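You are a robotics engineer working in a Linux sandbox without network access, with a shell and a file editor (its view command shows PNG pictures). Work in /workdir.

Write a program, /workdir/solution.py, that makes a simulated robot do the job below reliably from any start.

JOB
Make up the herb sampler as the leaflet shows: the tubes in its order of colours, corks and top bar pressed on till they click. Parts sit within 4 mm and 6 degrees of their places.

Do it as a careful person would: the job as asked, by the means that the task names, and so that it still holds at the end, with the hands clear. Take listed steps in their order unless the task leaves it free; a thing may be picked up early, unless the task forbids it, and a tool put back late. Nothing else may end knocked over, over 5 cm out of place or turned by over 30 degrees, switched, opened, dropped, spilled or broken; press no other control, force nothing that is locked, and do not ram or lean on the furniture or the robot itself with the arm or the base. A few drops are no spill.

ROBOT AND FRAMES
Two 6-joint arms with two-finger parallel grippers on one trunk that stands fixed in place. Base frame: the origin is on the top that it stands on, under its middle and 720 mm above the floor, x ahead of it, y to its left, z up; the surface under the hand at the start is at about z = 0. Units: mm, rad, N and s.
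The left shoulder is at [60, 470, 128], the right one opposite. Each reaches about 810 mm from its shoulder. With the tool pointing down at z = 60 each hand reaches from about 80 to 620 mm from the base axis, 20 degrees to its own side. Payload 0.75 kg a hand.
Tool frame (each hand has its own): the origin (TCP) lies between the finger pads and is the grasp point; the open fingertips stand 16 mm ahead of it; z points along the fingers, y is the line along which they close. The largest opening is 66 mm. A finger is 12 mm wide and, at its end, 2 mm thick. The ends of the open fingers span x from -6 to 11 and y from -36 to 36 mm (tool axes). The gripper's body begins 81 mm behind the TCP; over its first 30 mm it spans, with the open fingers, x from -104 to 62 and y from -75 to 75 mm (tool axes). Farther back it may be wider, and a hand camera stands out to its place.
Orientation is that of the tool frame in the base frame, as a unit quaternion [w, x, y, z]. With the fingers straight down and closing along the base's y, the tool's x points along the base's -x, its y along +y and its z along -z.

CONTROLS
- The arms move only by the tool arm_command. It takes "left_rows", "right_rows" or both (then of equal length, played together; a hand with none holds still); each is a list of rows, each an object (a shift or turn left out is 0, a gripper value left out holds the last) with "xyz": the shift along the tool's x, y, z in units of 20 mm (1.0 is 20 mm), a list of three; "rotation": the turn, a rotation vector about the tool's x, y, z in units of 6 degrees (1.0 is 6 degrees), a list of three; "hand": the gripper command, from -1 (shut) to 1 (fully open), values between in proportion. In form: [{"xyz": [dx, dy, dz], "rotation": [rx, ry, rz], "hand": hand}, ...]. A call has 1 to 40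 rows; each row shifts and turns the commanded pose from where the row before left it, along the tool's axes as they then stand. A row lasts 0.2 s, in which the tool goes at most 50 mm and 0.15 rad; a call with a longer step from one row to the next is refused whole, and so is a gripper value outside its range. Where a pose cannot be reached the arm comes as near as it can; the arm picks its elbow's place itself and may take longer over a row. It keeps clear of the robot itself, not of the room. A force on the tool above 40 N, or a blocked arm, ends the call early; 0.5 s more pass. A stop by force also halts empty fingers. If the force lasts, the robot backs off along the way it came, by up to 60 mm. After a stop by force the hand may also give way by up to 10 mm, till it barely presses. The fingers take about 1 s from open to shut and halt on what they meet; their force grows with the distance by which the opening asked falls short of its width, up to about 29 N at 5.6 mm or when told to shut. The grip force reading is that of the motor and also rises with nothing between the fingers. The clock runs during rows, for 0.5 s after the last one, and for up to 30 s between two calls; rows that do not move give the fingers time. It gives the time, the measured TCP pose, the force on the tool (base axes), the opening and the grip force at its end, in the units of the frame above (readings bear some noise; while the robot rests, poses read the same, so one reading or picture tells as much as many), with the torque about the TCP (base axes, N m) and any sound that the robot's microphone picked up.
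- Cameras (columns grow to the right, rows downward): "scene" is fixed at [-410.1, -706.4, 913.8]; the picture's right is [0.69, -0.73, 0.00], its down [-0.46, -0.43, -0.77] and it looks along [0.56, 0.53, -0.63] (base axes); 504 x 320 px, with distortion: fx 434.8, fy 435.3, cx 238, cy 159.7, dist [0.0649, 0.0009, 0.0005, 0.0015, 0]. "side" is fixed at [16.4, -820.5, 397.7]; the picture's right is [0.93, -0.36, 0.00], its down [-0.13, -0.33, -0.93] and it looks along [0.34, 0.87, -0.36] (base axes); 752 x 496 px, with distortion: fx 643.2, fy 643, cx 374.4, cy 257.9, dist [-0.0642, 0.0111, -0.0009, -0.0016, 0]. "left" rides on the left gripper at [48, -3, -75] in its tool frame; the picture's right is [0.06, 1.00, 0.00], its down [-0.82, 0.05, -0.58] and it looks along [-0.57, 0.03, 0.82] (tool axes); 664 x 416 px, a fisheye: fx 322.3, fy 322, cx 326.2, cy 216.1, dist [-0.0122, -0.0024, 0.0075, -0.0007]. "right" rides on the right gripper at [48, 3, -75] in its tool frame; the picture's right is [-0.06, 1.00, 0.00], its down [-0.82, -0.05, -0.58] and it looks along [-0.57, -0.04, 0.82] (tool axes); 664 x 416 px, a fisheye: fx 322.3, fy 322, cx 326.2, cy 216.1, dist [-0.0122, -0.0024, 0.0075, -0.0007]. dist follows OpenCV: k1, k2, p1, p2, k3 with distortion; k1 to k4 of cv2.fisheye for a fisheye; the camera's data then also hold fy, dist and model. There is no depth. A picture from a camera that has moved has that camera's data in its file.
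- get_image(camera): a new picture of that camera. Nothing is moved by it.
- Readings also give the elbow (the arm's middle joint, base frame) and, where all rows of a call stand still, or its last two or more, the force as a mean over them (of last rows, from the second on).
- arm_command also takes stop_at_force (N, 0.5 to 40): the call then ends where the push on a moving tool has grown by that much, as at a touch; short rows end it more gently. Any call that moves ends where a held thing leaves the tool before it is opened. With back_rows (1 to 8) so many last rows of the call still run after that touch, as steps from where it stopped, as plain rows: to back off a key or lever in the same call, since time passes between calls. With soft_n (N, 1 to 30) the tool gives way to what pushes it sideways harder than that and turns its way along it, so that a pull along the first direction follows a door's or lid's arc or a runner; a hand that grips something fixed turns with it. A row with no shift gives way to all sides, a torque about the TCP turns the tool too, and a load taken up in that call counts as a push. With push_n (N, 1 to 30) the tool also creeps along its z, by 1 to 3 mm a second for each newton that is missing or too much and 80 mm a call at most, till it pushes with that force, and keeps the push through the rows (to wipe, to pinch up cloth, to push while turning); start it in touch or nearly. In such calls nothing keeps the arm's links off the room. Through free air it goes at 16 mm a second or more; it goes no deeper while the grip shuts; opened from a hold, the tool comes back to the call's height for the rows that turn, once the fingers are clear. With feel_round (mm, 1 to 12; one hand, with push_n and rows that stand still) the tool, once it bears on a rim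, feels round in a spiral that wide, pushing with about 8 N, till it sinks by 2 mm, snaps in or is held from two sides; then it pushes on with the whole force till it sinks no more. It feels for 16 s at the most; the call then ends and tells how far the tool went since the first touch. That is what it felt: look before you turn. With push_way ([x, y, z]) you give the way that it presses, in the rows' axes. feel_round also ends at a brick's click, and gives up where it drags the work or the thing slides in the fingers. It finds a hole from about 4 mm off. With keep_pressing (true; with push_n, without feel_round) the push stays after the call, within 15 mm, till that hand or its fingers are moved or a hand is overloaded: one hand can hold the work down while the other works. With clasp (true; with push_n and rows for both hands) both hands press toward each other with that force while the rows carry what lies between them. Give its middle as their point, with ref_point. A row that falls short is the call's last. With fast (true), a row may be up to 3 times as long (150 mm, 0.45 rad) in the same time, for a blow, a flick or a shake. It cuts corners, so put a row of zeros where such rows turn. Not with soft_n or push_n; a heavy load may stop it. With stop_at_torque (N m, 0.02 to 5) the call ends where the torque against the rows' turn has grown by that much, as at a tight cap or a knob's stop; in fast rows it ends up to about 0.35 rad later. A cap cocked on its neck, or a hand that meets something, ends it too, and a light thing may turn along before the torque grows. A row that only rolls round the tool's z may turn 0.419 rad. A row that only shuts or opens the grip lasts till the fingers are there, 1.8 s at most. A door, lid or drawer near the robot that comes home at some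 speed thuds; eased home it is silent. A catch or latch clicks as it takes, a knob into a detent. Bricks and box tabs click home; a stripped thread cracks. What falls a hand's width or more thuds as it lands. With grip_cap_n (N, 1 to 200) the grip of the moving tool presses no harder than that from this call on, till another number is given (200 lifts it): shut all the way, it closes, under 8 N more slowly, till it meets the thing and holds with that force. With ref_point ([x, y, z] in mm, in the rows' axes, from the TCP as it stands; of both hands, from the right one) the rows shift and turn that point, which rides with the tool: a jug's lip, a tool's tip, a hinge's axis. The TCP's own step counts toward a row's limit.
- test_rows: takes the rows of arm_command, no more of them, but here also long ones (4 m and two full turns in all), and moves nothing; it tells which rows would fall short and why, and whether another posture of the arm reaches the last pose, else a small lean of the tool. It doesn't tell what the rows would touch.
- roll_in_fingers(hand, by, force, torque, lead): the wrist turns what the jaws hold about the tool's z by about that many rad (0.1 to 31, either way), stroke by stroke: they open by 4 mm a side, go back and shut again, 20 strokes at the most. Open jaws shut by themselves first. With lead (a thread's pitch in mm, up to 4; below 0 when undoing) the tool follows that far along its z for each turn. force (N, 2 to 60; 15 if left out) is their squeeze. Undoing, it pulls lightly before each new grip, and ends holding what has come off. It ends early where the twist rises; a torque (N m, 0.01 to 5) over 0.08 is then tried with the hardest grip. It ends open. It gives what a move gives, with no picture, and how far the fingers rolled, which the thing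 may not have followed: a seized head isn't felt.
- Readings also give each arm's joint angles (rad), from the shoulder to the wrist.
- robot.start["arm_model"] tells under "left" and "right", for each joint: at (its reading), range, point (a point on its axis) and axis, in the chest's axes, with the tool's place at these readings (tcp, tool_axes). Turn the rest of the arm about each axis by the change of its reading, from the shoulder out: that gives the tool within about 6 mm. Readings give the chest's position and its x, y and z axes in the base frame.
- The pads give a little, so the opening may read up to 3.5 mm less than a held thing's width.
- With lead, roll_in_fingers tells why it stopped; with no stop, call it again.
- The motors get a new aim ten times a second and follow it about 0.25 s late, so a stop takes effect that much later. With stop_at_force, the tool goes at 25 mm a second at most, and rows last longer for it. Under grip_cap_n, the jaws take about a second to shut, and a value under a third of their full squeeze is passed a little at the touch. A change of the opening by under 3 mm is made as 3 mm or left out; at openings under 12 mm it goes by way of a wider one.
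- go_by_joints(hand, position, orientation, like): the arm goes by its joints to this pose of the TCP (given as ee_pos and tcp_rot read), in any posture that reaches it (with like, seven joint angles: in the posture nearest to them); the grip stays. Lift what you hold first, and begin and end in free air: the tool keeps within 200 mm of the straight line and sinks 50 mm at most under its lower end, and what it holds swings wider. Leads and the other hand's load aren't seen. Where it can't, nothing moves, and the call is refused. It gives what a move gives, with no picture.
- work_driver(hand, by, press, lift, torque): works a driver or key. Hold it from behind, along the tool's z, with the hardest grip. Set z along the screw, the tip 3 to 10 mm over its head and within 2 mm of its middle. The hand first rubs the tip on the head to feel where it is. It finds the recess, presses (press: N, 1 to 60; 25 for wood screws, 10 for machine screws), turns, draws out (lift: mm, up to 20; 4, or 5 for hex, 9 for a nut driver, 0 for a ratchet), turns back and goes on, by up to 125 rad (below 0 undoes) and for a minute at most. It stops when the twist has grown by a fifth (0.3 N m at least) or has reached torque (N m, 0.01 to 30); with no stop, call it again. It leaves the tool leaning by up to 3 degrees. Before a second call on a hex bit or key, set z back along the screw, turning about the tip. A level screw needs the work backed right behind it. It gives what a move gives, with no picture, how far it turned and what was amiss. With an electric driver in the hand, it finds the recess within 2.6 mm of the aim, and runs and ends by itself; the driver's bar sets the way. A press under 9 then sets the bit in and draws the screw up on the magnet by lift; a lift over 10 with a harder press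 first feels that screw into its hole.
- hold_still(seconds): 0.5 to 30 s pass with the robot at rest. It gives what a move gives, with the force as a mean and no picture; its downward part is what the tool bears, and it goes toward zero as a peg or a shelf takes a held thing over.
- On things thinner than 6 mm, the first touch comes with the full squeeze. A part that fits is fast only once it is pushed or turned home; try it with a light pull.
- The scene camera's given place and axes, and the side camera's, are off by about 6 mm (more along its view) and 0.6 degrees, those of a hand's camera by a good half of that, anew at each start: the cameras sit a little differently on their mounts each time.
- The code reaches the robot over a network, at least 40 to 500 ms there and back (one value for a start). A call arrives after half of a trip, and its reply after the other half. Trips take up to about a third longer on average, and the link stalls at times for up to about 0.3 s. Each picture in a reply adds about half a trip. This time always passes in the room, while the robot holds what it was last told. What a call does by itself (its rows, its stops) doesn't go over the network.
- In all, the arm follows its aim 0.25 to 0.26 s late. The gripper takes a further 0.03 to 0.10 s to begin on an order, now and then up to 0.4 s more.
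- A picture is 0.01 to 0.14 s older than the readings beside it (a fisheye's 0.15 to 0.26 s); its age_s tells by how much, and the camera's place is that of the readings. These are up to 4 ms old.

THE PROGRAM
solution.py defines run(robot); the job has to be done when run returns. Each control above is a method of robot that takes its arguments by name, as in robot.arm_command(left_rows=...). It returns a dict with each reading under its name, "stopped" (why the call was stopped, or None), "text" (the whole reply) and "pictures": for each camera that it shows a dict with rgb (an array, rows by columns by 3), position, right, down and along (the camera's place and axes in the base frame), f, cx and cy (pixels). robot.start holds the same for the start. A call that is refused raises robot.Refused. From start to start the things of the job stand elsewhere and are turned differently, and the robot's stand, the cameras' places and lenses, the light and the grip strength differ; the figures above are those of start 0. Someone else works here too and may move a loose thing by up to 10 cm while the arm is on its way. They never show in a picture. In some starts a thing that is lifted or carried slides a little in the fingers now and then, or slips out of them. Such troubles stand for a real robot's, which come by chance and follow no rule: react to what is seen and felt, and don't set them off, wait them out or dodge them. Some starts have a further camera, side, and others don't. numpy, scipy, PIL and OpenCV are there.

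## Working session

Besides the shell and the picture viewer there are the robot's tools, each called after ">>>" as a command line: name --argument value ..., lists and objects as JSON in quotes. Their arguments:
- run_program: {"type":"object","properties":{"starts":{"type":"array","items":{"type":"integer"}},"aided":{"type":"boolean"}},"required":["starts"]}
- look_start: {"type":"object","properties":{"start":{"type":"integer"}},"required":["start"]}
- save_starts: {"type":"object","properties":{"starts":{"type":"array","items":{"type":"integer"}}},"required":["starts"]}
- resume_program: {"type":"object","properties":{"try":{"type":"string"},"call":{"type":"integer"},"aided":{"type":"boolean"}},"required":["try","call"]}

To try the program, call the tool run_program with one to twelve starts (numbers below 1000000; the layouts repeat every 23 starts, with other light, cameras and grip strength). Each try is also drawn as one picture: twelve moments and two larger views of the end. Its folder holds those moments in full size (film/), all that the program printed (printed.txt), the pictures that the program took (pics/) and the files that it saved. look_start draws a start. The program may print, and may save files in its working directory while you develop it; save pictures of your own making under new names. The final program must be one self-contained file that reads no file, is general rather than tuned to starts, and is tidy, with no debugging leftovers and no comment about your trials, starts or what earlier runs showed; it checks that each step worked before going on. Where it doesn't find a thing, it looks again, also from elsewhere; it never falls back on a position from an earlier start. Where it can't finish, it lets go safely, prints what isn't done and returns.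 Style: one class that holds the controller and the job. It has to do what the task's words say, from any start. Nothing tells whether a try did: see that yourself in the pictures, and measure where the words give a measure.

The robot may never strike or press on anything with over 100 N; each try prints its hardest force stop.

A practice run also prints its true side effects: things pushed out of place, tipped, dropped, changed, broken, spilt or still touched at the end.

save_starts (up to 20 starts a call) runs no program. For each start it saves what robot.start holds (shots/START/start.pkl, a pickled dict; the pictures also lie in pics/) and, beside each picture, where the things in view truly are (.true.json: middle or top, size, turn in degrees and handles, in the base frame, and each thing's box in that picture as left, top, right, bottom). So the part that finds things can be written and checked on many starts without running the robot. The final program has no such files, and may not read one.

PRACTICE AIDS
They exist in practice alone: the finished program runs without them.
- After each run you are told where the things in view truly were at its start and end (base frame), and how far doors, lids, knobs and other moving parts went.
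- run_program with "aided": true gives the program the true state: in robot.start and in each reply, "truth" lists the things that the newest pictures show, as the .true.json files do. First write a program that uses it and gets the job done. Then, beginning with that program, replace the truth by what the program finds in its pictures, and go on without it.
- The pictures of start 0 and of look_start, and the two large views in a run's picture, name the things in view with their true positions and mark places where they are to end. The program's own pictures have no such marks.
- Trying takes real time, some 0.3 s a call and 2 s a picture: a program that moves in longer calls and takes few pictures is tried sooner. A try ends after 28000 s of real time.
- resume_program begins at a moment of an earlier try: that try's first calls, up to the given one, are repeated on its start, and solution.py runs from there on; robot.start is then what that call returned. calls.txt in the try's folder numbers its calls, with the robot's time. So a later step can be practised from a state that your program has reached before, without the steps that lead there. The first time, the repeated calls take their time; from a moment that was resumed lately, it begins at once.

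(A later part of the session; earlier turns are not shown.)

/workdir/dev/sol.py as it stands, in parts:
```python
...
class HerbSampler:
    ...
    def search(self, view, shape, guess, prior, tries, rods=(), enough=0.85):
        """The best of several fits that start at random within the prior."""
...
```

>>> run_program --starts '[0,1,2,4,5,6,7,8,10,11,12,13]'

```text
start 0: the program ran to its end; ended at 745 s after 463 calls; force stops 0; side effects: none; picture: runs/021_start0/film.png
truly, at the start (base frame, mm): teak tube stand middle [313.0, -10.0, 73.0], turned 88.0 degrees; moringa tube middle [370.0, 336.0, 61.0], turned -84.0 degrees; roselle tube middle [310.0, 330.0, 61.0], turned -84.0 degrees; lemongrass tube middle [381.0, 220.0, 61.0], turned -84.0 degrees; blue pea tube middle [316.0, 272.0, 61.0], turned -84.0 degrees; turmeric tube middle [322.0, 214.0, 61.0], turned -84.0 degrees; basil tube middle [376.0, 278.0, 61.0], turned -84.0 degrees; cork middle [290.0, -252.0, 18.0], turned 151.0 degrees; cork middle [286.0, -308.0, 18.0], turned -117.0 degrees; cork middle [337.0, -383.0, 18.0], turned 120.0 degrees; cork middle [413.0, -268.0, 13.0], turned -95.0 degrees; cork middle [367.0, -323.0, 18.0], turned 90.0 degrees; cork middle [388.0, -386.0, 18.0], turned -179.0 degrees; top bar middle [446.0, -20.0, 8.0], turned 96.0 degrees; filling block middle [346.0, 275.0, 13.0], turned -84.0 degrees; small parts board middle [337.0, -323.0, 3.0], turned -90.0 degrees
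truly, at the end (base frame, mm): teak tube stand middle [313.0, -10.0, 73.0], turned 88.0 degrees; moringa tube middle [310.0, -115.0, 65.0], turned -138.0 degrees; roselle tube middle [311.0, -73.0, 65.0], turned -117.0 degrees; lemongrass tube middle [312.0, -31.0, 65.0], turned -93.0 degrees; blue pea tube middle [314.0, 11.0, 65.0], turned -108.0 degrees; turmeric tube middle [315.0, 53.0, 65.0], turned -102.0 degrees; basil tube middle [317.0, 95.0, 65.0], turned -129.0 degrees; cork middle [312.0, -31.0, 121.0], turned 165.0 degrees; cork middle [311.0, -73.0, 121.0], turned -96.0 degrees; cork middle [314.0, 11.0, 121.0], turned 161.0 degrees; cork middle [317.0, 95.0, 121.0], turned 11.0 degrees; cork middle [310.0, -115.0, 121.0], turned 122.0 degrees; cork middle [315.0, 53.0, 121.0], turned -134.0 degrees; top bar middle [313.0, -10.0, 142.0], turned 88.0 degrees; small parts board middle [337.0, -323.0, 3.0], turned -90.0 degrees; filling block middle [346.0, 275.0, 13.0], turned -84.0 degrees

start 1: the program ran to its end; ended at 1419 s after 732 calls; force stops 0; side effects: none; picture: runs/021_start1/film.png
truly, at the start (base frame, mm): teak tube stand middle [326.0, 93.0, 73.0], turned -90.0 degrees; moringa tube middle [399.0, 430.0, 61.0], turned -86.0 degrees; roselle tube middle [340.0, 427.0, 61.0], turned -86.0 degrees; lemongrass tube middle [407.0, 315.0, 61.0], turned -86.0 degrees; blue pea tube middle [343.0, 369.0, 61.0], turned -86.0 degrees; turmeric tube middle [347.0, 311.0, 61.0], turned -86.0 degrees; basil tube middle [403.0, 372.0, 61.0], turned -86.0 degrees; cork middle [326.0, -107.0, 13.0], turned 147.0 degrees; cork middle [308.0, -200.0, 18.0], turned 90.0 degrees; cork middle [317.0, -273.0, 18.0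], turned -172.0 degrees; cork middle [360.0, -145.0, 18.0], turned 16.0 degrees; cork middle [368.0, -200.0, 18.0], turned 90.0 degrees; cork middle [368.0, -256.0, 18.0], turned 90.0 degrees; top bar middle [416.0, -37.0, 8.0], turned 92.0 degrees; small parts board middle [338.0, -200.0, 3.0], turned -90.0 degrees; sampler leaflet middle [586.0, -9.0, 133.0], turned -79.0 degrees
truly, at the end (base frame, mm): teak tube stand middle [326.0, 93.0, 73.0], turned -90.0 degrees; moringa tube middle [326.0, 198.0, 65.0], turned -154.0 degrees; roselle tube middle [326.0, 156.0, 65.0], turned -139.0 degrees; lemongrass tube middle [326.0, 114.0, 65.0], turned -108.0 degrees; blue pea tube middle [327.0, 72.0, 65.0], turned -125.0 degrees; turmeric tube middle [327.0, 30.0, 65.0], turned -122.0 degrees; basil tube middle [327.0, -12.0, 65.0], turned -131.0 degrees; cork middle [326.0, 198.0, 121.0], turned 147.0 degrees; cork middle [327.0, -12.0, 121.0], turned 104.0 degrees; cork middle [326.0, 156.0, 121.0], turned 87.0 degrees; cork middle [327.0, 72.0, 121.0], turned -15.0 degrees; cork middle [327.0, 30.0, 121.0], turned 108.0 degrees; cork middle [326.0, 114.0, 121.0], turned 131.0 degrees; top bar middle [326.0, 93.0, 142.0], turned 90.0 degrees; filling block middle [372.0, 371.0, 13.0], turned -86.0 degrees; tea towel middle [347.0, -429.0, 15.0], its own corners [[223.0, -391.0, 1.0], [210.0, -513.0, 1.0], [485.0, -526.0, 1.0], [499.0, -384.0, 1.0]], 44% lying open

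start 2: the program ran to its end; ended at 993 s after 489 calls; force stops 0; side effects: none; picture: runs/021_start2/film.png
truly, at the start (base frame, mm): teak tube stand middle [345.0, 75.0, 73.0], turned -94.0 degrees; moringa tube middle [403.0, 427.0, 61.0], turned -107.0 degrees; roselle tube middle [346.0, 445.0, 61.0], turned -107.0 degrees; lemongrass tube middle [368.0, 316.0, 61.0], turned -107.0 degrees; blue pea tube middle [329.0, 389.0, 61.0], turned -107.0 degrees; turmeric tube middle [311.0, 334.0, 61.0], turned -107.0 degrees; basil tube middle [386.0, 371.0, 61.0], turned -107.0 degrees; cork middle [300.0, -150.0, 18.0], turned -147.0 degrees; cork middle [380.0, -259.0, 18.0], turned -51.0 degrees; cork middle [277.0, -280.0, 12.0], turned -164.0 degrees; cork middle [375.0, -144.0, 18.0], turned 90.0 degrees; cork middle [375.0, -200.0, 18.0], turned 90.0 degrees; cork middle [330.0, -308.0, 13.0], turned 6.0 degrees; top bar middle [447.0, 64.0, 8.0], turned -86.0 degrees; small parts board middle [345.0, -200.0, 3.0], turned -90.0 degrees; filling block middle [357.0, 380.0, 13.0], turned -107.0 degrees
truly, at the end (base frame, mm): teak tube stand middle [345.0, 75.0, 73.0], turned -94.0 degrees; moringa tube middle [353.0, 180.0, 65.0], turned 177.0 degrees; roselle tube middle [349.0, 138.0, 65.0], turned -152.0 degrees; lemongrass tube middle [347.0, 96.0, 65.0], turned -129.0 degrees; blue pea tube middle [343.0, 55.0, 65.0], turned -171.0 degrees; turmeric tube middle [340.0, 13.0, 65.0], turned -158.0 degrees; basil tube middle [337.0, -30.0, 65.0], turned -156.0 degrees; cork middle [340.0, 13.0, 121.0], turned -145.0 degrees; cork middle [337.0, -30.0, 121.0], turned -29.0 degrees; cork middle [347.0, 96.0, 121.0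], turned -119.0 degrees; cork middle [343.0, 55.0, 121.0], turned 99.0 degrees; cork middle [349.0, 138.0, 121.0], turned 146.0 degrees; cork middle [353.0, 180.0, 121.0], turned 1.0 degrees; top bar middle [345.0, 75.0, 142.0], turned -94.0 degrees; filling block middle [357.0, 380.0, 13.0], turned -107.0 degrees; tea towel middle [347.0, -424.0, 12.0], its own corners [[223.0, -386.0, 1.0], [209.0, -513.0, 1.0], [486.0, -528.0, 1.0], [500.0, -388.0, 1.0]], 47% lying open

start 4: the program ran to its end; ended at 937 s after 501 calls; force stops 0; side effects: none; picture: runs/021_start4/film.png
truly, at the start (base frame, mm): teak tube stand middle [273.0, 48.0, 73.0], turned 57.0 degrees; moringa tube middle [405.0, 373.0, 61.0], turned -110.0 degrees; roselle tube middle [348.0, 394.0, 61.0], turned -110.0 degrees; lemongrass tube middle [365.0, 264.0, 61.0], turned -110.0 degrees; blue pea tube middle [328.0, 340.0, 61.0], turned -110.0 degrees; turmeric tube middle [309.0, 285.0, 61.0], turned -110.0 degrees; basil tube middle [385.0, 319.0, 61.0], turned -110.0 degrees; cork middle [335.0, -158.0, 18.0], turned 69.0 degrees; cork middle [320.0, -227.0, 18.0], turned 173.0 degrees; cork middle [291.0, -264.0, 18.0], turned 76.0 degrees; cork middle [387.0, -157.0, 18.0], turned 65.0 degrees; cork middle [417.0, -214.0, 13.0], turned 75.0 degrees; cork middle [349.0, -279.0, 18.0], turned 76.0 degrees; top bar middle [472.0, -7.0, 8.0], turned -90.0 degrees; small parts board middle [334.0, -217.0, 3.0], turned -104.0 degrees; filling block middle [357.0, 329.0, 13.0], turned -110.0 degrees
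truly, at the end (base frame, mm): teak tube stand middle [273.0, 48.0, 73.0], turned 57.0 degrees; moringa tube middle [216.0, -40.0, 65.0], turned 173.0 degrees; roselle tube middle [239.0, -5.0, 65.0], turned 171.0 degrees; lemongrass tube middle [261.0, 31.0, 65.0], turned 176.0 degrees; blue pea tube middle [284.0, 66.0, 65.0], turned -177.0 degrees; turmeric tube middle [308.0, 100.0, 65.0], turned -166.0 degrees; basil tube middle [330.0, 136.0, 65.0], turned 167.0 degrees; cork middle [239.0, -5.0, 121.0], turned 92.0 degrees; cork middle [216.0, -40.0, 121.0], turned -157.0 degrees; cork middle [284.0, 66.0, 121.0], turned 105.0 degrees; cork middle [261.0, 31.0, 121.0], turned 93.0 degrees; cork middle [330.0, 136.0, 121.0], turned 79.0 degrees; cork middle [308.0, 100.0, 121.0], turned 102.0 degrees; top bar middle [273.0, 48.0, 142.0], turned -123.0 degrees; filling block middle [357.0, 329.0, 13.0], turned -110.0 degrees; tea towel middle [347.0, -479.0, 15.0], its own corners [[223.0, -441.0, 1.0], [210.0, -563.0, 1.0], [485.0, -576.0, 1.0], [500.0, -434.0, 1.0]], 44% lying open

start 5: the program ran to its end; ended at 999 s after 574 calls; force stops 0; side effects: none; picture: runs/021_start5/film.png
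truly, at the start (base frame, mm): teak tube stand middle [329.0, 44.0, 73.0], turned -102.0 degrees; moringa tube middle [365.0, 409.0, 61.0], turned -71.0 degrees; roselle tube middle [308.0, 390.0, 61.0], turned -71.0 degrees; lemongrass tube middle [402.0, 299.0, 61.0], turned -71.0 degrees; blue pea tube middle [327.0, 335.0, 61.0], turned -71.0 degrees; turmeric tube middle [345.0, 280.0, 61.0], turned -71.0 degrees; basil tube middle [384.0, 354.0, 61.0], turned -71.0 degrees; cork middle [326.0, -238.0, 18.0], turned -174.0 degrees; cork middle [426.0, -195.0, 14.0], turned 94.0 degrees; cork middle [372.0, -259.0, 18.0], turned 165.0 degrees; cork middle [367.0, -145.0, 13.0], turned 175.0 degrees; cork middle [293.0, -142.0, 13.0], turned 5.0 degrees; cork middle [379.0, -349.0, 13.0], turned -6.0 degrees; top bar middle [447.0, 20.0, 8.0], turned -86.0 degrees; small parts board middle [347.0, -248.0, 3.0], turned -93.0 degrees; filling block middle [355.0, 344.0, 13.0], turned -71.0 degrees
truly, at the end (base frame, mm): teak tube stand middle [329.0, 44.0, 73.0], turned -102.0 degrees; moringa tube middle [351.0, 147.0, 65.0], turned -146.0 degrees; roselle tube middle [342.0, 106.0, 65.0], turned -126.0 degrees; lemongrass tube middle [333.0, 65.0, 65.0], turned -102.0 degrees; blue pea tube middle [324.0, 24.0, 65.0], turned -132.0 degrees; turmeric tube middle [315.0, -17.0, 65.0], turned -95.0 degrees; basil tube middle [306.0, -59.0, 65.0], turned -124.0 degrees; cork middle [324.0, 24.0, 121.0], turned -137.0 degrees; cork middle [342.0, 106.0, 121.0], turned 112.0 degrees; cork middle [315.0, -17.0, 121.0], turned -166.0 degrees; cork middle [306.0, -59.0, 121.0], turned 157.0 degrees; cork middle [351.0, 147.0, 121.0], turned -4.0 degrees; cork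 middle [333.0, 65.0, 121.0], turned 2.0 degrees; top bar middle [329.0, 44.0, 142.0], turned -102.0 degrees; filling block middle [355.0, 345.0, 13.0], turned -72.0 degrees; tea towel middle [348.0, -476.0, 13.0], its own corners [[223.0, -441.0, 1.0], [210.0, -563.0, 1.0], [488.0, -579.0, 1.0], [500.0, -439.0, 1.0]], 47% lying open

start 6: the program ran to its end; ended at 605 s after 338 calls; force stops 0; side effects: cork is still touched; picture: runs/021_start6/film.png
truly, at the start (base frame, mm): teak tube stand middle [296.0, 50.0, 73.0], turned -121.0 degrees; moringa tube middle [360.0, 378.0, 61.0], turned -76.0 degrees; roselle tube middle [302.0, 364.0, 61.0], turned -76.0 degrees; lemongrass tube middle [388.0, 266.0, 61.0], turned -76.0 degrees; blue pea tube middle [316.0, 308.0, 61.0], turned -76.0 degrees; turmeric tube middle [330.0, 251.0, 61.0], turned -76.0 degrees; basil tube middle [374.0, 322.0, 61.0], turned -76.0 degrees; cork middle [313.0, -151.0, 13.0], turned -126.0 degrees; cork middle [311.0, -252.0, 18.0], turned 74.0 degrees; cork middle [386.0, -336.0, 12.0], turned 39.0 degrees; cork middle [404.0, -170.0, 12.0], turned 163.0 degrees; cork middle [421.0, -264.0, 13.0], turned -172.0 degrees; cork middle [341.0, -357.0, 13.0], turned 133.0 degrees; top bar middle [456.0, 30.0, 8.0], turned -90.0 degrees; small parts board middle [340.0, -261.0, 3.0], turned -106.0 degrees; filling block middle [345.0, 315.0, 13.0], turned -76.0 degrees
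truly, at the end (base frame, mm): teak tube stand middle [296.0, 50.0, 73.0], turned -121.0 degrees; moringa tube middle [350.0, 140.0, 65.0], turned -165.0 degrees; roselle tube middle [329.0, 104.0, 65.0], turned -143.0 degrees; lemongrass tube middle [307.0, 68.0, 65.0], turned -104.0 degrees; blue pea tube middle [286.0, 32.0, 65.0], turned -149.0 degrees; turmeric tube middle [264.0, -4.0, 65.0], turned -128.0 degrees; basil tube middle [242.0, -40.0, 65.0], turned -143.0 degrees; cork middle [307.0, 68.0, 121.0], turned -133.0 degrees; cork middle [264.0, -4.0, 121.0], turned 93.0 degrees; cork middle [242.0, -40.0, 121.0], turned 91.0 degrees; cork middle [286.0, 32.0, 121.0], turned -179.0 degrees; cork middle [421.0, -264.0, 13.0], turned -172.0 degrees; cork middle [340.0, -357.0, 48.0], turned 128.0 degrees; top bar middle [456.0, 30.0, 8.0], turned -90.0 degrees; tea towel middle [347.0, -476.0, 12.0], its own corners [[223.0, -441.0, 1.0], [208.0, -564.0, 1.0], [487.0, -579.0, 1.0], [500.0, -438.0, 1.0]], 47% lying open; small parts board middle [340.0, -261.0, 3.0], turned -106.0 degrees
<run_path>.NoWay: the cork cannot be brought to its place

start 7: the program ran to its end; ended at 882 s after 519 calls; force stops 0; side effects: none; picture: runs/021_start7/film.png
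truly, at the start (base frame, mm): teak tube stand middle [328.0, -20.0, 73.0], turned -90.0 degrees; moringa tube middle [378.0, 326.0, 61.0], turned -101.0 degrees; roselle tube middle [319.0, 337.0, 61.0], turned -101.0 degrees; lemongrass tube middle [355.0, 212.0, 61.0], turned -101.0 degrees; blue pea tube middle [308.0, 281.0, 61.0], turned -101.0 degrees; turmeric tube middle [296.0, 224.0, 61.0], turned -101.0 degrees; basil tube middle [366.0, 269.0, 61.0], turned -101.0 degrees; cork middle [315.0, -205.0, 13.0], turned -57.0 degrees; cork middle [308.0, -300.0, 18.0], turned 90.0 degrees; cork middle [272.0, -380.0, 12.0], turned 28.0 degrees; cork middle [368.0, -244.0, 18.0], turned 90.0 degrees; cork middle [369.0, -291.0, 18.0], turned 14.0 degrees; cork middle [364.0, -346.0, 18.0], turned 14.0 degrees; top bar middle [443.0, -10.0, 8.0], turned -76.0 degrees; small parts board middle [338.0, -300.0, 3.0], turned -90.0 degrees; filling block middle [337.0, 275.0, 13.0], turned -101.0 degrees
truly, at the end (base frame, mm): teak tube stand middle [328.0, -20.0, 73.0], turned -90.0 degrees; moringa tube middle [328.0, 85.0, 65.0], turned -153.0 degrees; roselle tube middle [328.0, 43.0, 65.0], turned -134.0 degrees; lemongrass tube middle [328.0, 1.0, 65.0], turned -103.0 degrees; blue pea tube middle [328.0, -41.0, 65.0], turned -139.0 degrees; turmeric tube middle [328.0, -83.0, 65.0], turned -83.0 degrees; basil tube middle [328.0, -125.0, 65.0], turned -142.0 degrees; cork middle [328.0, 85.0, 121.0], turned -70.0 degrees; cork middle [328.0, -125.0, 121.0], turned 115.0 degrees; cork middle [328.0, 43.0, 121.0], turned 66.0 degrees; cork middle [328.0, -41.0, 121.0], turned 98.0 degrees; cork middle [328.0, -83.0, 121.0], turned 45.0 degrees; cork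 middle [328.0, 1.0, 121.0], turned 52.0 degrees; top bar middle [328.0, -20.0, 142.0], turned -90.0 degrees; filling block middle [336.0, 275.0, 13.0], turned -101.0 degrees; small parts board middle [339.0, -299.0, 3.0], turned -90.0 degrees

start 8: the program ran to its end; ended at 869 s after 496 calls; force stops 0; side effects: none; picture: runs/021_start8/film.png
truly, at the start (base frame, mm): teak tube stand middle [317.0, 81.0, 73.0], turned -81.0 degrees; moringa tube middle [399.0, 424.0, 61.0], turned -95.0 degrees; roselle tube middle [339.0, 429.0, 61.0], turned -95.0 degrees; lemongrass tube middle [389.0, 308.0, 61.0], turned -95.0 degrees; blue pea tube middle [334.0, 372.0, 61.0], turned -95.0 degrees; turmeric tube middle [329.0, 314.0, 61.0], turned -95.0 degrees; basil tube middle [394.0, 366.0, 61.0], turned -95.0 degrees; cork middle [285.0, -147.0, 18.0], turned -142.0 degrees; cork middle [308.0, -203.0, 18.0], turned 89.0 degrees; cork middle [308.0, -259.0, 18.0], turned 89.0 degrees; cork middle [352.0, -163.0, 18.0], turned -3.0 degrees; cork middle [368.0, -204.0, 18.0], turned 89.0 degrees; cork middle [378.0, -314.0, 13.0], turned 178.0 degrees; top bar middle [432.0, 81.0, 8.0], turned 84.0 degrees; small parts board middle [338.0, -203.0, 3.0], turned -91.0 degrees; filling block middle [364.0, 369.0, 13.0], turned -95.0 degrees
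truly, at the end (base frame, mm): teak tube stand middle [316.0, 81.0, 73.0], turned -81.0 degrees; moringa tube middle [300.0, 185.0, 65.0], turned -154.0 degrees; roselle tube middle [307.0, 143.0, 65.0], turned -138.0 degrees; lemongrass tube middle [314.0, 102.0, 65.0], turned -134.0 degrees; blue pea tube middle [320.0, 60.0, 65.0], turned -141.0 degrees; turmeric tube middle [327.0, 19.0, 65.0], turned -115.0 degrees; basil tube middle [333.0, -23.0, 65.0], turned -144.0 degrees; cork middle [320.0, 60.0, 121.0], turned -128.0 degrees; cork middle [333.0, -23.0, 121.0], turned 112.0 degrees; cork middle [307.0, 143.0, 121.0], turned 145.0 degrees; cork middle [327.0, 19.0, 121.0], turned -41.0 degrees; cork middle [314.0, 102.0, 121.0], turned 117.0 degrees; cork middle [300.0, 185.0, 121.0], turned 176.0 degrees; top bar middle [316.0, 81.0, 142.0], turned 99.0 degrees; filling block middle [364.0, 369.0, 13.0], turned -95.0 degrees; tea towel middle [347.0, -429.0, 14.0], its own corners [[223.0, -391.0, 1.0], [210.0, -513.0, 1.0], [485.0, -527.0, 1.0], [500.0, -385.0, 1.0]], 44% lying open

start 10: the program ran to its end; ended at 833 s after 518 calls; force stops 0; side effects: none; picture: runs/021_start10/film.png
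truly, at the start (base frame, mm): teak tube stand middle [349.0, 16.0, 73.0], turned -95.0 degrees; moringa tube middle [353.0, 378.0, 61.0], turned -90.0 degrees; roselle tube middle [293.0, 379.0, 61.0], turned -90.0 degrees; lemongrass tube middle [353.0, 262.0, 61.0], turned -90.0 degrees; blue pea tube middle [293.0, 321.0, 61.0], turned -90.0 degrees; turmeric tube middle [293.0, 263.0, 61.0], turned -90.0 degrees; basil tube middle [353.0, 320.0, 61.0], turned -90.0 degrees; cork middle [277.0, -186.0, 13.0], turned -142.0 degrees; cork middle [311.0, -260.0, 18.0], turned 16.0 degrees; cork middle [336.0, -344.0, 18.0], turned 174.0 degrees; cork middle [368.0, -215.0, 18.0], turned 95.0 degrees; cork middle [389.0, -257.0, 18.0], turned 72.0 degrees; cork middle [271.0, -319.0, 12.0], turned 17.0 degrees; top bar middle [441.0, 144.0, 8.0], turned -92.0 degrees; small parts board middle [344.0, -273.0, 3.0], turned -85.0 degrees; sampler leaflet middle [602.0, -83.0, 133.0], turned -95.0 degrees
truly, at the end (base frame, mm): teak tube stand middle [349.0, 16.0, 73.0], turned -95.0 degrees; moringa tube middle [358.0, 121.0, 65.0], turned -152.0 degrees; roselle tube middle [355.0, 79.0, 65.0], turned -131.0 degrees; lemongrass tube middle [350.0, 37.0, 65.0], turned -106.0 degrees; blue pea tube middle [347.0, -5.0, 65.0], turned -136.0 degrees; turmeric tube middle [343.0, -47.0, 65.0], turned -114.0 degrees; basil tube middle [340.0, -89.0, 65.0], turned -129.0 degrees; cork middle [358.0, 121.0, 121.0], turned -109.0 degrees; cork middle [340.0, -89.0, 121.0], turned 29.0 degrees; cork middle [355.0, 79.0, 121.0], turned 177.0 degrees; cork middle [347.0, -5.0, 121.0], turned 66.0 degrees; cork middle [343.0, -47.0, 121.0], turned 93.0 degrees; cork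 middle [350.0, 37.0, 121.0], turned 37.0 degrees; top bar middle [349.0, 16.0, 142.0], turned -95.0 degrees; filling block middle [323.0, 321.0, 13.0], turned -90.0 degrees; tea towel middle [347.0, -479.0, 15.0], its own corners [[223.0, -441.0, 1.0], [210.0, -563.0, 1.0], [485.0, -576.0, 1.0], [500.0, -434.0, 1.0]], 44% lying open

start 11: the program ran to its end; ended at 1067 s after 566 calls; force stops 0; side effects: none; picture: runs/021_start11/film.png
truly, at the start (base frame, mm): teak tube stand middle [273.0, 106.0, 73.0], turned 100.0 degrees; moringa tube middle [350.0, 465.0, 61.0], turned -89.0 degrees; roselle tube middle [290.0, 464.0, 61.0], turned -89.0 degrees; lemongrass tube middle [352.0, 349.0, 61.0], turned -89.0 degrees; blue pea tube middle [291.0, 406.0, 61.0], turned -89.0 degrees; turmeric tube middle [292.0, 348.0, 61.0], turned -89.0 degrees; basil tube middle [351.0, 407.0, 61.0], turned -89.0 degrees; cork middle [308.0, -144.0, 18.0], turned 90.0 degrees; cork middle [308.0, -200.0, 18.0], turned 90.0 degrees; cork middle [311.0, -297.0, 13.0], turned -17.0 degrees; cork middle [368.0, -144.0, 18.0], turned 90.0 degrees; cork middle [364.0, -209.0, 18.0], turned 135.0 degrees; cork middle [368.0, -256.0, 18.0], turned 90.0 degrees; top bar middle [449.0, -5.0, 8.0], turned 76.0 degrees; small parts board middle [338.0, -200.0, 3.0], turned -90.0 degrees; filling block middle [321.0, 407.0, 13.0], turned -89.0 degrees
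truly, at the end (base frame, mm): teak tube stand middle [273.0, 106.0, 73.0], turned 100.0 degrees; moringa tube middle [292.0, 3.0, 65.0], turned -153.0 degrees; roselle tube middle [284.0, 44.0, 65.0], turned -151.0 degrees; lemongrass tube middle [277.0, 86.0, 65.0], turned -114.0 degrees; blue pea tube middle [269.0, 127.0, 65.0], turned -138.0 degrees; turmeric tube middle [261.0, 168.0, 65.0], turned -111.0 degrees; basil tube middle [254.0, 209.0, 65.0], turned -142.0 degrees; cork middle [284.0, 44.0, 121.0], turned 108.0 degrees; cork middle [292.0, 3.0, 121.0], turned 113.0 degrees; cork middle [261.0, 168.0, 121.0], turned -22.0 degrees; cork middle [277.0, 86.0, 121.0], turned 116.0 degrees; cork middle [269.0, 127.0, 121.0], turned 134.0 degrees; cork middle [254.0, 209.0, 121.0], turned 140.0 degrees; top bar middle [273.0, 106.0, 142.0], turned 100.0 degrees; filling block middle [320.0, 407.0, 13.0], turned -89.0 degrees; tea towel middle [346.0, -427.0, 14.0], its own corners [[223.0, -389.0, 1.0], [210.0, -513.0, 1.0], [485.0, -526.0, 1.0], [500.0, -384.0, 1.0]], 45% lying open

start 12: the program ran to its end; ended at 936 s after 546 calls; force stops 0; side effects: none; picture: runs/021_start12/film.png
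truly, at the start (base frame, mm): teak tube stand middle [306.0, 23.0, 73.0], turned 100.0 degrees; moringa tube middle [389.0, 408.0, 61.0], turned -82.0 degrees; roselle tube middle [329.0, 399.0, 61.0], turned -82.0 degrees; lemongrass tube middle [405.0, 293.0, 61.0], turned -82.0 degrees; blue pea tube middle [337.0, 342.0, 61.0], turned -82.0 degrees; turmeric tube middle [346.0, 285.0, 61.0], turned -82.0 degrees; basil tube middle [397.0, 351.0, 61.0], turned -82.0 degrees; cork middle [266.0, -176.0, 13.0], turned 93.0 degrees; cork middle [320.0, -259.0, 18.0], turned 172.0 degrees; cork middle [308.0, -306.0, 18.0], turned 90.0 degrees; cork middle [380.0, -173.0, 18.0], turned -12.0 degrees; cork middle [368.0, -250.0, 18.0], turned 90.0 degrees; cork middle [366.0, -350.0, 14.0], turned 0.0 degrees; top bar middle [456.0, -126.0, 8.0], turned -79.0 degrees; small parts board middle [338.0, -250.0, 3.0], turned -90.0 degrees; filling block middle [367.0, 346.0, 13.0], turned -82.0 degrees
truly, at the end (base frame, mm): teak tube stand middle [306.0, 23.0, 73.0], turned 100.0 degrees; moringa tube middle [324.0, -80.0, 65.0], turned -136.0 degrees; roselle tube middle [317.0, -40.0, 65.0], turned -133.0 degrees; lemongrass tube middle [310.0, 2.0, 65.0], turned -105.0 degrees; blue pea tube middle [302.0, 44.0, 65.0], turned -121.0 degrees; turmeric tube middle [295.0, 85.0, 65.0], turned -114.0 degrees; basil tube middle [287.0, 126.0, 65.0], turned -142.0 degrees; cork middle [287.0, 126.0, 121.0], turned 164.0 degrees; cork middle [324.0, -80.0, 121.0], turned -157.0 degrees; cork middle [302.0, 44.0, 121.0], turned 127.0 degrees; cork middle [310.0, 2.0, 121.0], turned -30.0 degrees; cork middle [317.0, -40.0, 121.0], turned 110.0 degrees; cork middle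 [295.0, 85.0, 121.0], turned -121.0 degrees; top bar middle [306.0, 23.0, 142.0], turned -80.0 degrees; filling block middle [367.0, 346.0, 13.0], turned -82.0 degrees; tea towel middle [348.0, -478.0, 14.0], its own corners [[223.0, -441.0, 1.0], [210.0, -563.0, 1.0], [486.0, -578.0, 1.0], [500.0, -438.0, 1.0]], 45% lying open

start 13: the program ran to its end; ended at 836 s after 472 calls; force stops 0; side effects: none; picture: runs/021_start13/film.png
truly, at the start (base frame, mm): teak tube stand middle [330.0, -3.0, 73.0], turned -89.0 degrees; moringa tube middle [403.0, 326.0, 61.0], turned -90.0 degrees; roselle tube middle [343.0, 326.0, 61.0], turned -90.0 degrees; lemongrass tube middle [404.0, 210.0, 61.0], turned -90.0 degrees; blue pea tube middle [344.0, 268.0, 61.0], turned -90.0 degrees; turmeric tube middle [344.0, 210.0, 61.0], turned -90.0 degrees; basil tube middle [404.0, 268.0, 61.0], turned -90.0 degrees; cork middle [322.0, -231.0, 18.0], turned -139.0 degrees; cork middle [269.0, -343.0, 12.0], turned -176.0 degrees; cork middle [319.0, -399.0, 13.0], turned -156.0 degrees; cork middle [368.0, -244.0, 18.0], turned 90.0 degrees; cork middle [368.0, -300.0, 18.0], turned 90.0 degrees; cork middle [368.0, -356.0, 18.0], turned 90.0 degrees; top bar middle [446.0, -15.0, 8.0], turned -97.0 degrees; small parts board middle [338.0, -300.0, 3.0], turned -90.0 degrees; filling block middle [374.0, 268.0, 13.0], turned -90.0 degrees
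truly, at the end (base frame, mm): teak tube stand middle [330.0, -4.0, 73.0], turned -89.0 degrees; moringa tube middle [329.0, 101.0, 65.0], turned -141.0 degrees; roselle tube middle [330.0, 60.0, 65.0], turned -120.0 degrees; lemongrass tube middle [331.0, 18.0, 65.0], turned -110.0 degrees; blue pea tube middle [330.0, -25.0, 65.0], turned -128.0 degrees; turmeric tube middle [331.0, -66.0, 65.0], turned -90.0 degrees; basil tube middle [332.0, -108.0, 65.0], turned -132.0 degrees; cork middle [330.0, -25.0, 121.0], turned -105.0 degrees; cork middle [331.0, 18.0, 121.0], turned -146.0 degrees; cork middle [329.0, 101.0, 121.0], turned -119.0 degrees; cork middle [331.0, -66.0, 121.0], turned 116.0 degrees; cork middle [332.0, -108.0, 121.0], turned 123.0 degrees; cork middle [330.0, 60.0, 121.0], turned 130.0 degrees; top bar middle [330.0, -4.0, 142.0], turned -89.0 degrees; small parts board middle [338.0, -300.0, 3.0], turned -90.0 degrees; filling block middle [373.0, 268.0, 13.0], turned -89.0 degrees
```

```bash
cd /workdir/dev; cat > summ.py <<'E'
"""summ.py NNN : per run clicks, troubles, big changes"""
import sys,glob,re,numpy as np
for d in sorted(glob.glob('/workdir/runs/%s_*'%sys.argv[1]),key=lambda d:int(d.split('start')[-1])):
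    L=open(d+'/log.txt').read().split('\n')
    n=lambda w:sum(w in l for l in L)
    print(d.split('/')[-1],'snaps',n('heard: snap'),'thumb',n('> thumb'),'take',n('> take'),'set_down',n('> set_down'),'insert',n('> insert'),'wring',n(' wring '),'locF',sum('locate' in l and 'False' in l for l in L),'loadF',sum(' load v' in l and 'False' in l for l in L),'trackNone',sum(' track v' in l and 'None' in l for l in L), L[-2][:14])
    for l in L:
        big=False
        m=re.search(r' load v\d+ . \w+ \[(.*?)\]\[(.*?)\]',l)
        if m:
            a,b=[np.array(x.split(','),float) for x in m.groups()];big=abs(a).max()>3.5 or abs(b).max()>6
        if 'TROUBLE' in l or 'STOPPED' in l or 'REFUSED' in l or ('SOUND' in l and 'snap' not in l) or big and len(sys.argv)>2 or ('measure' in l and 'None' in l and len(sys.argv)>2): print('    ',l[:150])
E
python3 summ.py 021 1 | cut -c1-150
```

```text
021_start0 snaps 7 thumb 7 take 15 set_down 1 insert 13 wring 7 locF 1 loadF 0 trackNone 0 [463 745s] CHE
     [198 314s]     measure v198 tube [105.0, 0.0, 10.0] 1.50 1.50 3 0.02 0.02 0.00 -> None
021_start1 snaps 7 thumb 7 take 27 set_down 8 insert 13 wring 14 locF 5 loadF 0 trackNone 4 [732 1419s] CH
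     [31 55s] TROUBLE in survey_stand R : the stand is not to be seen
021_start2 snaps 7 thumb 7 take 21 set_down 2 insert 13 wring 5 locF 5 loadF 0 trackNone 0 [489 993s] CHE
021_start4 snaps 7 thumb 7 take 15 set_down 1 insert 13 wring 9 locF 1 loadF 0 trackNone 0 [501 937s] CHE
021_start5 snaps 7 thumb 7 take 24 set_down 7 insert 13 wring 5 locF 4 loadF 0 trackNone 0 [574 999s] CHE
021_start6 snaps 4 thumb 4 take 12 set_down 1 insert 10 wring 1 locF 1 loadF 0 trackNone 0 [338 605s] CHE
     [328 594s] TROUBLE in carry R [24] 36.00 0.95 : the cork cannot be brought to its place
     [330 598s] TROUBLE in carry R [24] 30 0.48 : the cork cannot be brought to its place
     [332 600s] TROUBLE in carry R [24] 30 0.48 : the cork cannot be brought to its place
     [334 601s] TROUBLE in carry R [24] 30 0.48 : the cork cannot be brought to its place
     [336 603s] TROUBLE in carry R [24] 30 0.48 : the cork cannot be brought to its place
     [338 605s] TROUBLE in carry R [24] 30 0.48 : the cork cannot be brought to its place
021_start7 snaps 7 thumb 7 take 16 set_down 2 insert 13 wring 8 locF 1 loadF 0 trackNone 0 [519 882s] CHE
021_start8 snaps 7 thumb 7 take 18 set_down 2 insert 13 wring 7 locF 3 loadF 0 trackNone 1 [496 869s] CHE
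021_start10 snaps 7 thumb 7 take 14 set_down 1 insert 13 wring 10 locF 0 loadF 0 trackNone 0 [518 833s] CHE
021_start11 snaps 7 thumb 7 take 18 set_down 2 insert 13 wring 11 locF 3 loadF 0 trackNone 0 [566 1067s] CH
021_start12 snaps 7 thumb 7 take 27 set_down 2 insert 13 wring 5 locF 7 loadF 0 trackNone 0 [546 936s] CHE
021_start13 snaps 7 thumb 7 take 14 set_down 1 insert 13 wring 5 locF 0 loadF 0 trackNone 0 [472 836s] CHE
```

```bash
cd /workdir/dev; for s in 12 2; do echo == $s; grep -E "take|locate|find_corks|find_tubes|set_down|put_" /workdir/runs/021_start$s/log.txt | sed -E 's/^\[([0-9]*) [0-9]*s\] +/\1 /' | cut -c1-170 | awk '/put_cork/{p=1} p' | head -48; done
```

```text
== 12
191 > put_cork 2
191 > take cork([381.1, -170.4, 11.8] t0) plan(R [73, 10, 0] c6)
194 locate v194 cork([380.1, -170.3, 15.5] t0) -> True
226 > put_cork 1
226 > take cork([368.1, -249.0, 15.3] t0) plan(R [36, 10, 0] c6)
229 locate v229 cork([368.8, -247.7, 15.8] t1) -> True
256 > put_cork 0
256 > take cork([320.2, -258.3, 16.4] t1) plan(R [39, 10, 0] c7)
259 locate v259 cork([320.8, -256.7, 15.9] t1) -> True
287 > put_cork 3
287 > take cork([308.2, -305.1, 17.4] t1) plan(R [34, 18, 0] c7)
290 locate v290 cork([308.9, -304.3, 16.1] t1) -> True
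321 > put_cork 4
321 > take cork([266.6, -176.9, 14.6] t92) plan(R [1, 50, 0] c24)
324 locate v324 cork([266.6, -176.9, 14.6] t92) -> False
324 > take cork([366.3, -349.9, 11.5] t90) plan(R [-86, -42, 0] c26)
327 locate v327 cork([366.5, -348.2, 12.2] t94) -> True
330 > set_down R [24]
340 > take cork([215.0, -30.0, 11.4] t0) plan(L [-58, 10, 0] c5)
344 locate v344 cork([218.2, -32.4, 9.9] t0) -> True
375 > put_cork 5
379 find_corks v379 -> [cork([268.1, -176.6, 15.3] t93)]
379 > take cork([268.1, -176.6, 15.3] t93) plan(R [1, 50, 0] c25)
382 locate v382 cork([276.0, -174.3, 9.0] t68) -> True
382 > take cork([276.0, -174.3, 9.0] t68) plan(R [353, 50, 0] c14)
385 locate v385 cork([276.0, -174.3, 9.0] t68) -> False
388 find_corks v388 -> [cork([268.4, -173.8, 19.6] t91)]
388 > take cork([268.4, -173.8, 19.6] t91) plan(R [1, 10, 0] c3)
391 locate v391 cork([267.9, -173.6, 12.1] t93) -> True
391 > take cork([267.9, -173.6, 12.1] t93) plan(R [1, 50, 0] c25)
394 locate v394 cork([267.9, -173.6, 12.1] t93) -> False
397 find_corks v397 -> [cork([268.4, -175.2, 15.3] t92)]
397 > take cork([268.4, -175.2, 15.3] t92) plan(R [0, 50, 0] c24)
400 locate v400 cork([275.3, -171.9, 8.9] t68) -> True
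400 > take cork([275.3, -171.9, 8.9] t68) plan(R [8, 50, 0] c13)
403 locate v403 cork([275.3, -171.9, 8.9] t68) -> False
406 find_corks v406 -> [cork([269.0, -175.2, 14.9] t93)]
406 > take cork([269.0, -175.2, 14.9] t93) plan(R [360, 50, 0] c25)
409 locate v409 cork([269.0, -175.2, 14.9] t93) -> False
412 find_corks v412 -> []
415 find_corks v415 -> [cork([267.5, -173.1, 14.6] t93)]
415 > take cork([267.5, -173.1, 14.6] t93) plan(R [0, 50, 0] c25)
418 locate v418 cork([276.3, -172.3, 9.1] t69) -> True
418 > take cork([276.3, -172.3, 9.1] t69) plan(R [5, 50, 0] c14)
421 locate v421 cork([276.3, -172.3, 9.1] t69) -> False
424 find_corks v424 -> []
427 find_corks v427 -> []
430 find_corks v430 -> []
== 2
179 > put_cork 2
179 > take cork([374.0, -141.6, 12.7] t0) plan(R [46, 18, 0] c7)
182 locate v182 cork([372.7, -143.2, 16.6] t1) -> True
215 > put_cork 1
215 > take cork([298.4, -147.5, 12.4] t1) plan(R [53, 18, 0] c6)
218 locate v218 cork([297.6, -150.0, 16.9] t1) -> True
248 > put_cork 0
248 > take cork([373.5, -198.8, 14.2] t0) plan(R [41, 10, 0] c5)
251 locate v251 cork([373.5, -198.8, 14.2] t0) -> False
251 > take cork([378.6, -258.4, 13.9] t0) plan(R [34, 10, 0] c6)
254 locate v254 cork([377.9, -258.6, 16.7] t0) -> True
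283 > put_cork 3
283 > take cork([274.8, -278.8, 10.1] t1) plan(R [12, 26, 0] c11)
286 locate v286 cork([275.5, -279.2, 10.6] t1) -> True
315 > put_cork 4
315 > take cork([327.7, -308.1, 13.6] t92) plan(R [96, 50, 0] c25)
318 locate v318 cork([327.7, -308.1, 13.6] t92) -> False
321 find_corks v321 -> [cork([327.9, -307.8, 12.7] t92) cork([339.3, -152.8, 13.8] t0)]
321 > take cork([339.3, -152.8, 13.8] t0) plan(R [49, 10, 0] c0)
324 locate v324 cork([338.9, -154.5, 16.8] t0) -> True
328 > set_down R [24]
337 > take cork([215.0, -30.0, 11.4] t0) plan(L [-73, 10, 0] c5)
341 locate v341 cork([214.7, -26.3, 9.1] t0) -> True
370 > put_cork 5
370 > take cork([327.9, -307.8, 12.7] t92) plan(R [96, 50, 0] c25)
374 locate v374 cork([327.2, -300.6, 10.6] t69) -> True
374 > take cork([327.2, -300.6, 10.6] t69) plan(R [100, 50, 0] c14)
377 locate v377 cork([327.2, -300.6, 10.6] t69) -> False
380 find_corks v380 -> [cork([327.9, -307.3, 12.0] t92)]
380 > take cork([327.9, -307.3, 12.0] t92) plan(R [95, 50, 0] c25)
383 locate v383 cork([327.9, -307.3, 12.0] t92) -> False
386 find_corks v386 -> [cork([327.7, -307.1, 12.6] t92)]
386 > take cork([327.7, -307.1, 12.6] t92) plan(R [96, 50, 0] c25)
389 locate v389 cork([328.5, -306.9, 13.8] t91) -> True
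392 > set_down R [24]
401 > take cork([215.0, -90.0, 11.4] t0) plan(L [-75, 10, 0] c6)
405 locate v405 cork([215.0, -90.0, 11.4] t0) -> False
409 find_corks v409 -> [cork([210.9, -87.2, 10.0] t0)]
409 > take cork([210.9, -87.2, 10.0] t0) plan(L [-75, 10, 0] c6)
413 locate v413 cork([211.3, -86.2, 9.0] t1) -> True
444 > put_bar 
447 > take top bar([445.6, 63.4, 7.9] t0) plan(L [274, 10, 0] c4)
450 locate v450 top bar([445.6, 61.8, 8.2] t0) -> True
```

```bash
cd /workdir/dev; rm -f /tmp/a.png; python3 show.py 4 1.6 021_start12:324,382,391,394:200,40,460,240 021_start2:318,374,389,405:200,40,460,240; for s in 1 5; do echo == $s; grep -E "take|locate|find_corks|find_tubes|set_down|put_" /workdir/runs/021_start$s/log.txt | sed -E 's/^\[([0-9]*) [0-9]*s\] +/\1 /' | cut -c1-120 | awk '/put_cork/{p=1} p' | grep -vE "locate.*True" | head -48; done
```

```text
== 1
208 > put_cork 2
208 > take cork([362.3, -139.8, 11.6] t0) plan(R [93, 26, 0] c9)
241 > put_cork 1
241 > take cork([370.2, -196.0, 13.0] t1) plan(R [41, 18, 0] c6)
333 > put_cork 0
333 > take cork([309.6, -196.7, 13.5] t0) plan(R [48, 10, 0] c6)
368 > put_cork 3
368 > take cork([370.3, -253.2, 14.0] t0) plan(R [35, 10, 0] c0)
371 locate v371 cork([370.3, -253.2, 14.0] t0) -> False
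371 > take cork([319.1, -270.2, 13.3] t0) plan(R [38, 10, 0] c0)
379 > set_down R [24]
388 > take cork([215.0, -30.0, 11.4] t0) plan(L [-73, 10, 0] c5)
392 locate v392 cork([215.0, -30.0, 11.4] t0) -> False
392 > take cork([326.5, -104.6, 11.5] t69) plan(R [67, 26, 0] c9)
400 > set_down R [[263.6, -150.0, 14.2] [263.6, -150.0, 14.2]]
410 > take cork([275.0, -150.0, 13.8] t92) plan(R [0, -42, 0] c23)
413 > take cork([274.0, -148.4, 13.2] t68) plan(R [0, -22, 0] c13)
420 > set_down R [24]
428 > take cork([215.0, -30.0, 11.4] t0) plan(L [-73, 10, 0] c5)
432 locate v432 cork([215.0, -30.0, 11.4] t0) -> False
436 find_corks v436 -> [cork([364.8, -186.3, 11.3] t0) cork([222.2, -14.8, 17.6] t1) cork([218.9, -29.5, 12.0] t1)]
436 > take cork([222.2, -14.8, 17.6] t1) plan(L [-71, 10, 0] c6)
440 locate v440 cork([222.2, -14.8, 17.6] t1) -> False
440 > take cork([364.8, -186.3, 11.3] t0) plan(R [43, 10, 0] c0)
447 > set_down R [24]
457 > take cork([215.0, -30.0, 11.4] t0) plan(L [-73, 10, 0] c5)
496 > put_cork 4
500 find_corks v500 -> []
503 find_corks v503 -> []
506 find_corks v506 -> []
509 find_corks v509 -> []
512 find_corks v512 -> []
515 find_corks v515 -> []
518 find_corks v518 -> [cork([208.6, -5.5, 12.7] t93) cork([207.4, 21.5, 9.7] t92)]
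518 > take cork([207.4, 21.5, 9.7] t92) plan(L [291, 10, 0] c0)
522 locate v522 cork([207.4, 21.5, 9.7] t92) -> False
522 > take cork([208.6, -5.5, 12.7] t93) plan(L [291, 0, 0] c9)
529 > set_down L [[179.9, -54.3, 14.2] [179.9, -54.3, 14.2]]
538 > take cork([170.0, -60.0, 13.8] t92) plan(R [30, 50, 13] c42)
546 > set_down R [24]
555 > take cork([230.0, -90.0, 11.4] t0) plan(L [-73, 18, 0] c6)
587 > put_cork 5
591 find_corks v591 -> []
594 find_corks v594 -> []
597 find_corks v597 -> []
600 find_corks v600 -> []
603 find_corks v603 -> []
606 find_corks v606 -> []
== 5
188 > put_cork 2
188 > take cork([329.4, -236.4, 16.8] t1) plan(R [26, 18, 0] c7)
219 > put_cork 1
219 > take cork([374.9, -257.1, 18.2] t1) plan(R [34, 10, 0] c6)
253 > put_cork 0
253 > take cork([295.5, -142.5, 13.6] t92) plan(R [98, 34, 0] c7)
259 > set_down R [[263.6, -210.0, 14.2] [263.6, -210.0, 14.2]]
269 > take cork([369.6, -142.5, 10.1] t92) plan(R [86, 10, 0] c1)
275 > set_down R [[215.0, -161.4, 14.2] [215.0, -161.4, 14.2]]
285 > take cork([215.0, -150.0, 13.8] t92) plan(R [90, -42, -7] c33)
291 > set_down R [24]
300 > take cork([215.0, -30.0, 11.4] t0) plan(R [56, 10, 0] c5)
334 > put_cork 3
334 > take cork([429.1, -192.6, 11.0] t92) plan(R [1, 10, 0] c1)
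340 > set_down R [[263.6, -300.0, 14.2] [263.6, -300.0, 14.2]]
350 > take cork([275.0, -210.0, 13.8] t92) plan(R [0, -42, 0] c23)
353 locate v353 cork([275.0, -210.0, 13.8] t92) -> False
353 > take cork([275.0, -300.0, 13.8] t92) plan(R [0, -42, 0] c22)
356 locate v356 cork([275.0, -300.0, 13.8] t92) -> False
356 > take cork([383.4, -347.2, 12.2] t67) plan(R [88, 50, 0] c14)
359 locate v359 cork([383.4, -347.2, 12.2] t67) -> False
362 find_corks v362 -> [cork([383.6, -347.0, 13.4] t70)]
362 > take cork([383.6, -347.0, 13.4] t70) plan(R [89, 50, 0] c14)
368 > set_down R [24]
377 > take cork([215.0, -30.0, 11.4] t0) plan(L [-73, 10, 0] c5)
412 > put_cork 4
416 find_corks v416 -> [cork([279.2, -210.6, 16.6] t92) cork([277.7, -299.3, 15.4] t91)]
416 > take cork([279.2, -210.6, 16.6] t92) plan(R [-3, -42, 0] c23)
419 locate v419 cork([279.2, -210.6, 16.6] t92) -> False
419 > take cork([277.7, -299.3, 15.4] t91) plan(R [-2, -42, 0] c22)
425 > set_down R [24]
434 > take cork([215.0, -30.0, 11.4] t0) plan(L [-73, 10, 0] c5)
466 > put_cork 5
470 find_corks v470 -> [cork([278.9, -209.9, 15.8] t92)]
470 > take cork([278.9, -209.9, 15.8] t92) plan(R [-3, -42, 0] c23)
476 > set_down R [24]
485 > take cork([215.0, -30.0, 11.4] t0) plan(L [-73, 10, 0] c5)
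524 > put_bar 
536 > take top bar([448.9, 24.1, 7.1] t0) plan(L [275, 18, 0] c2)
```

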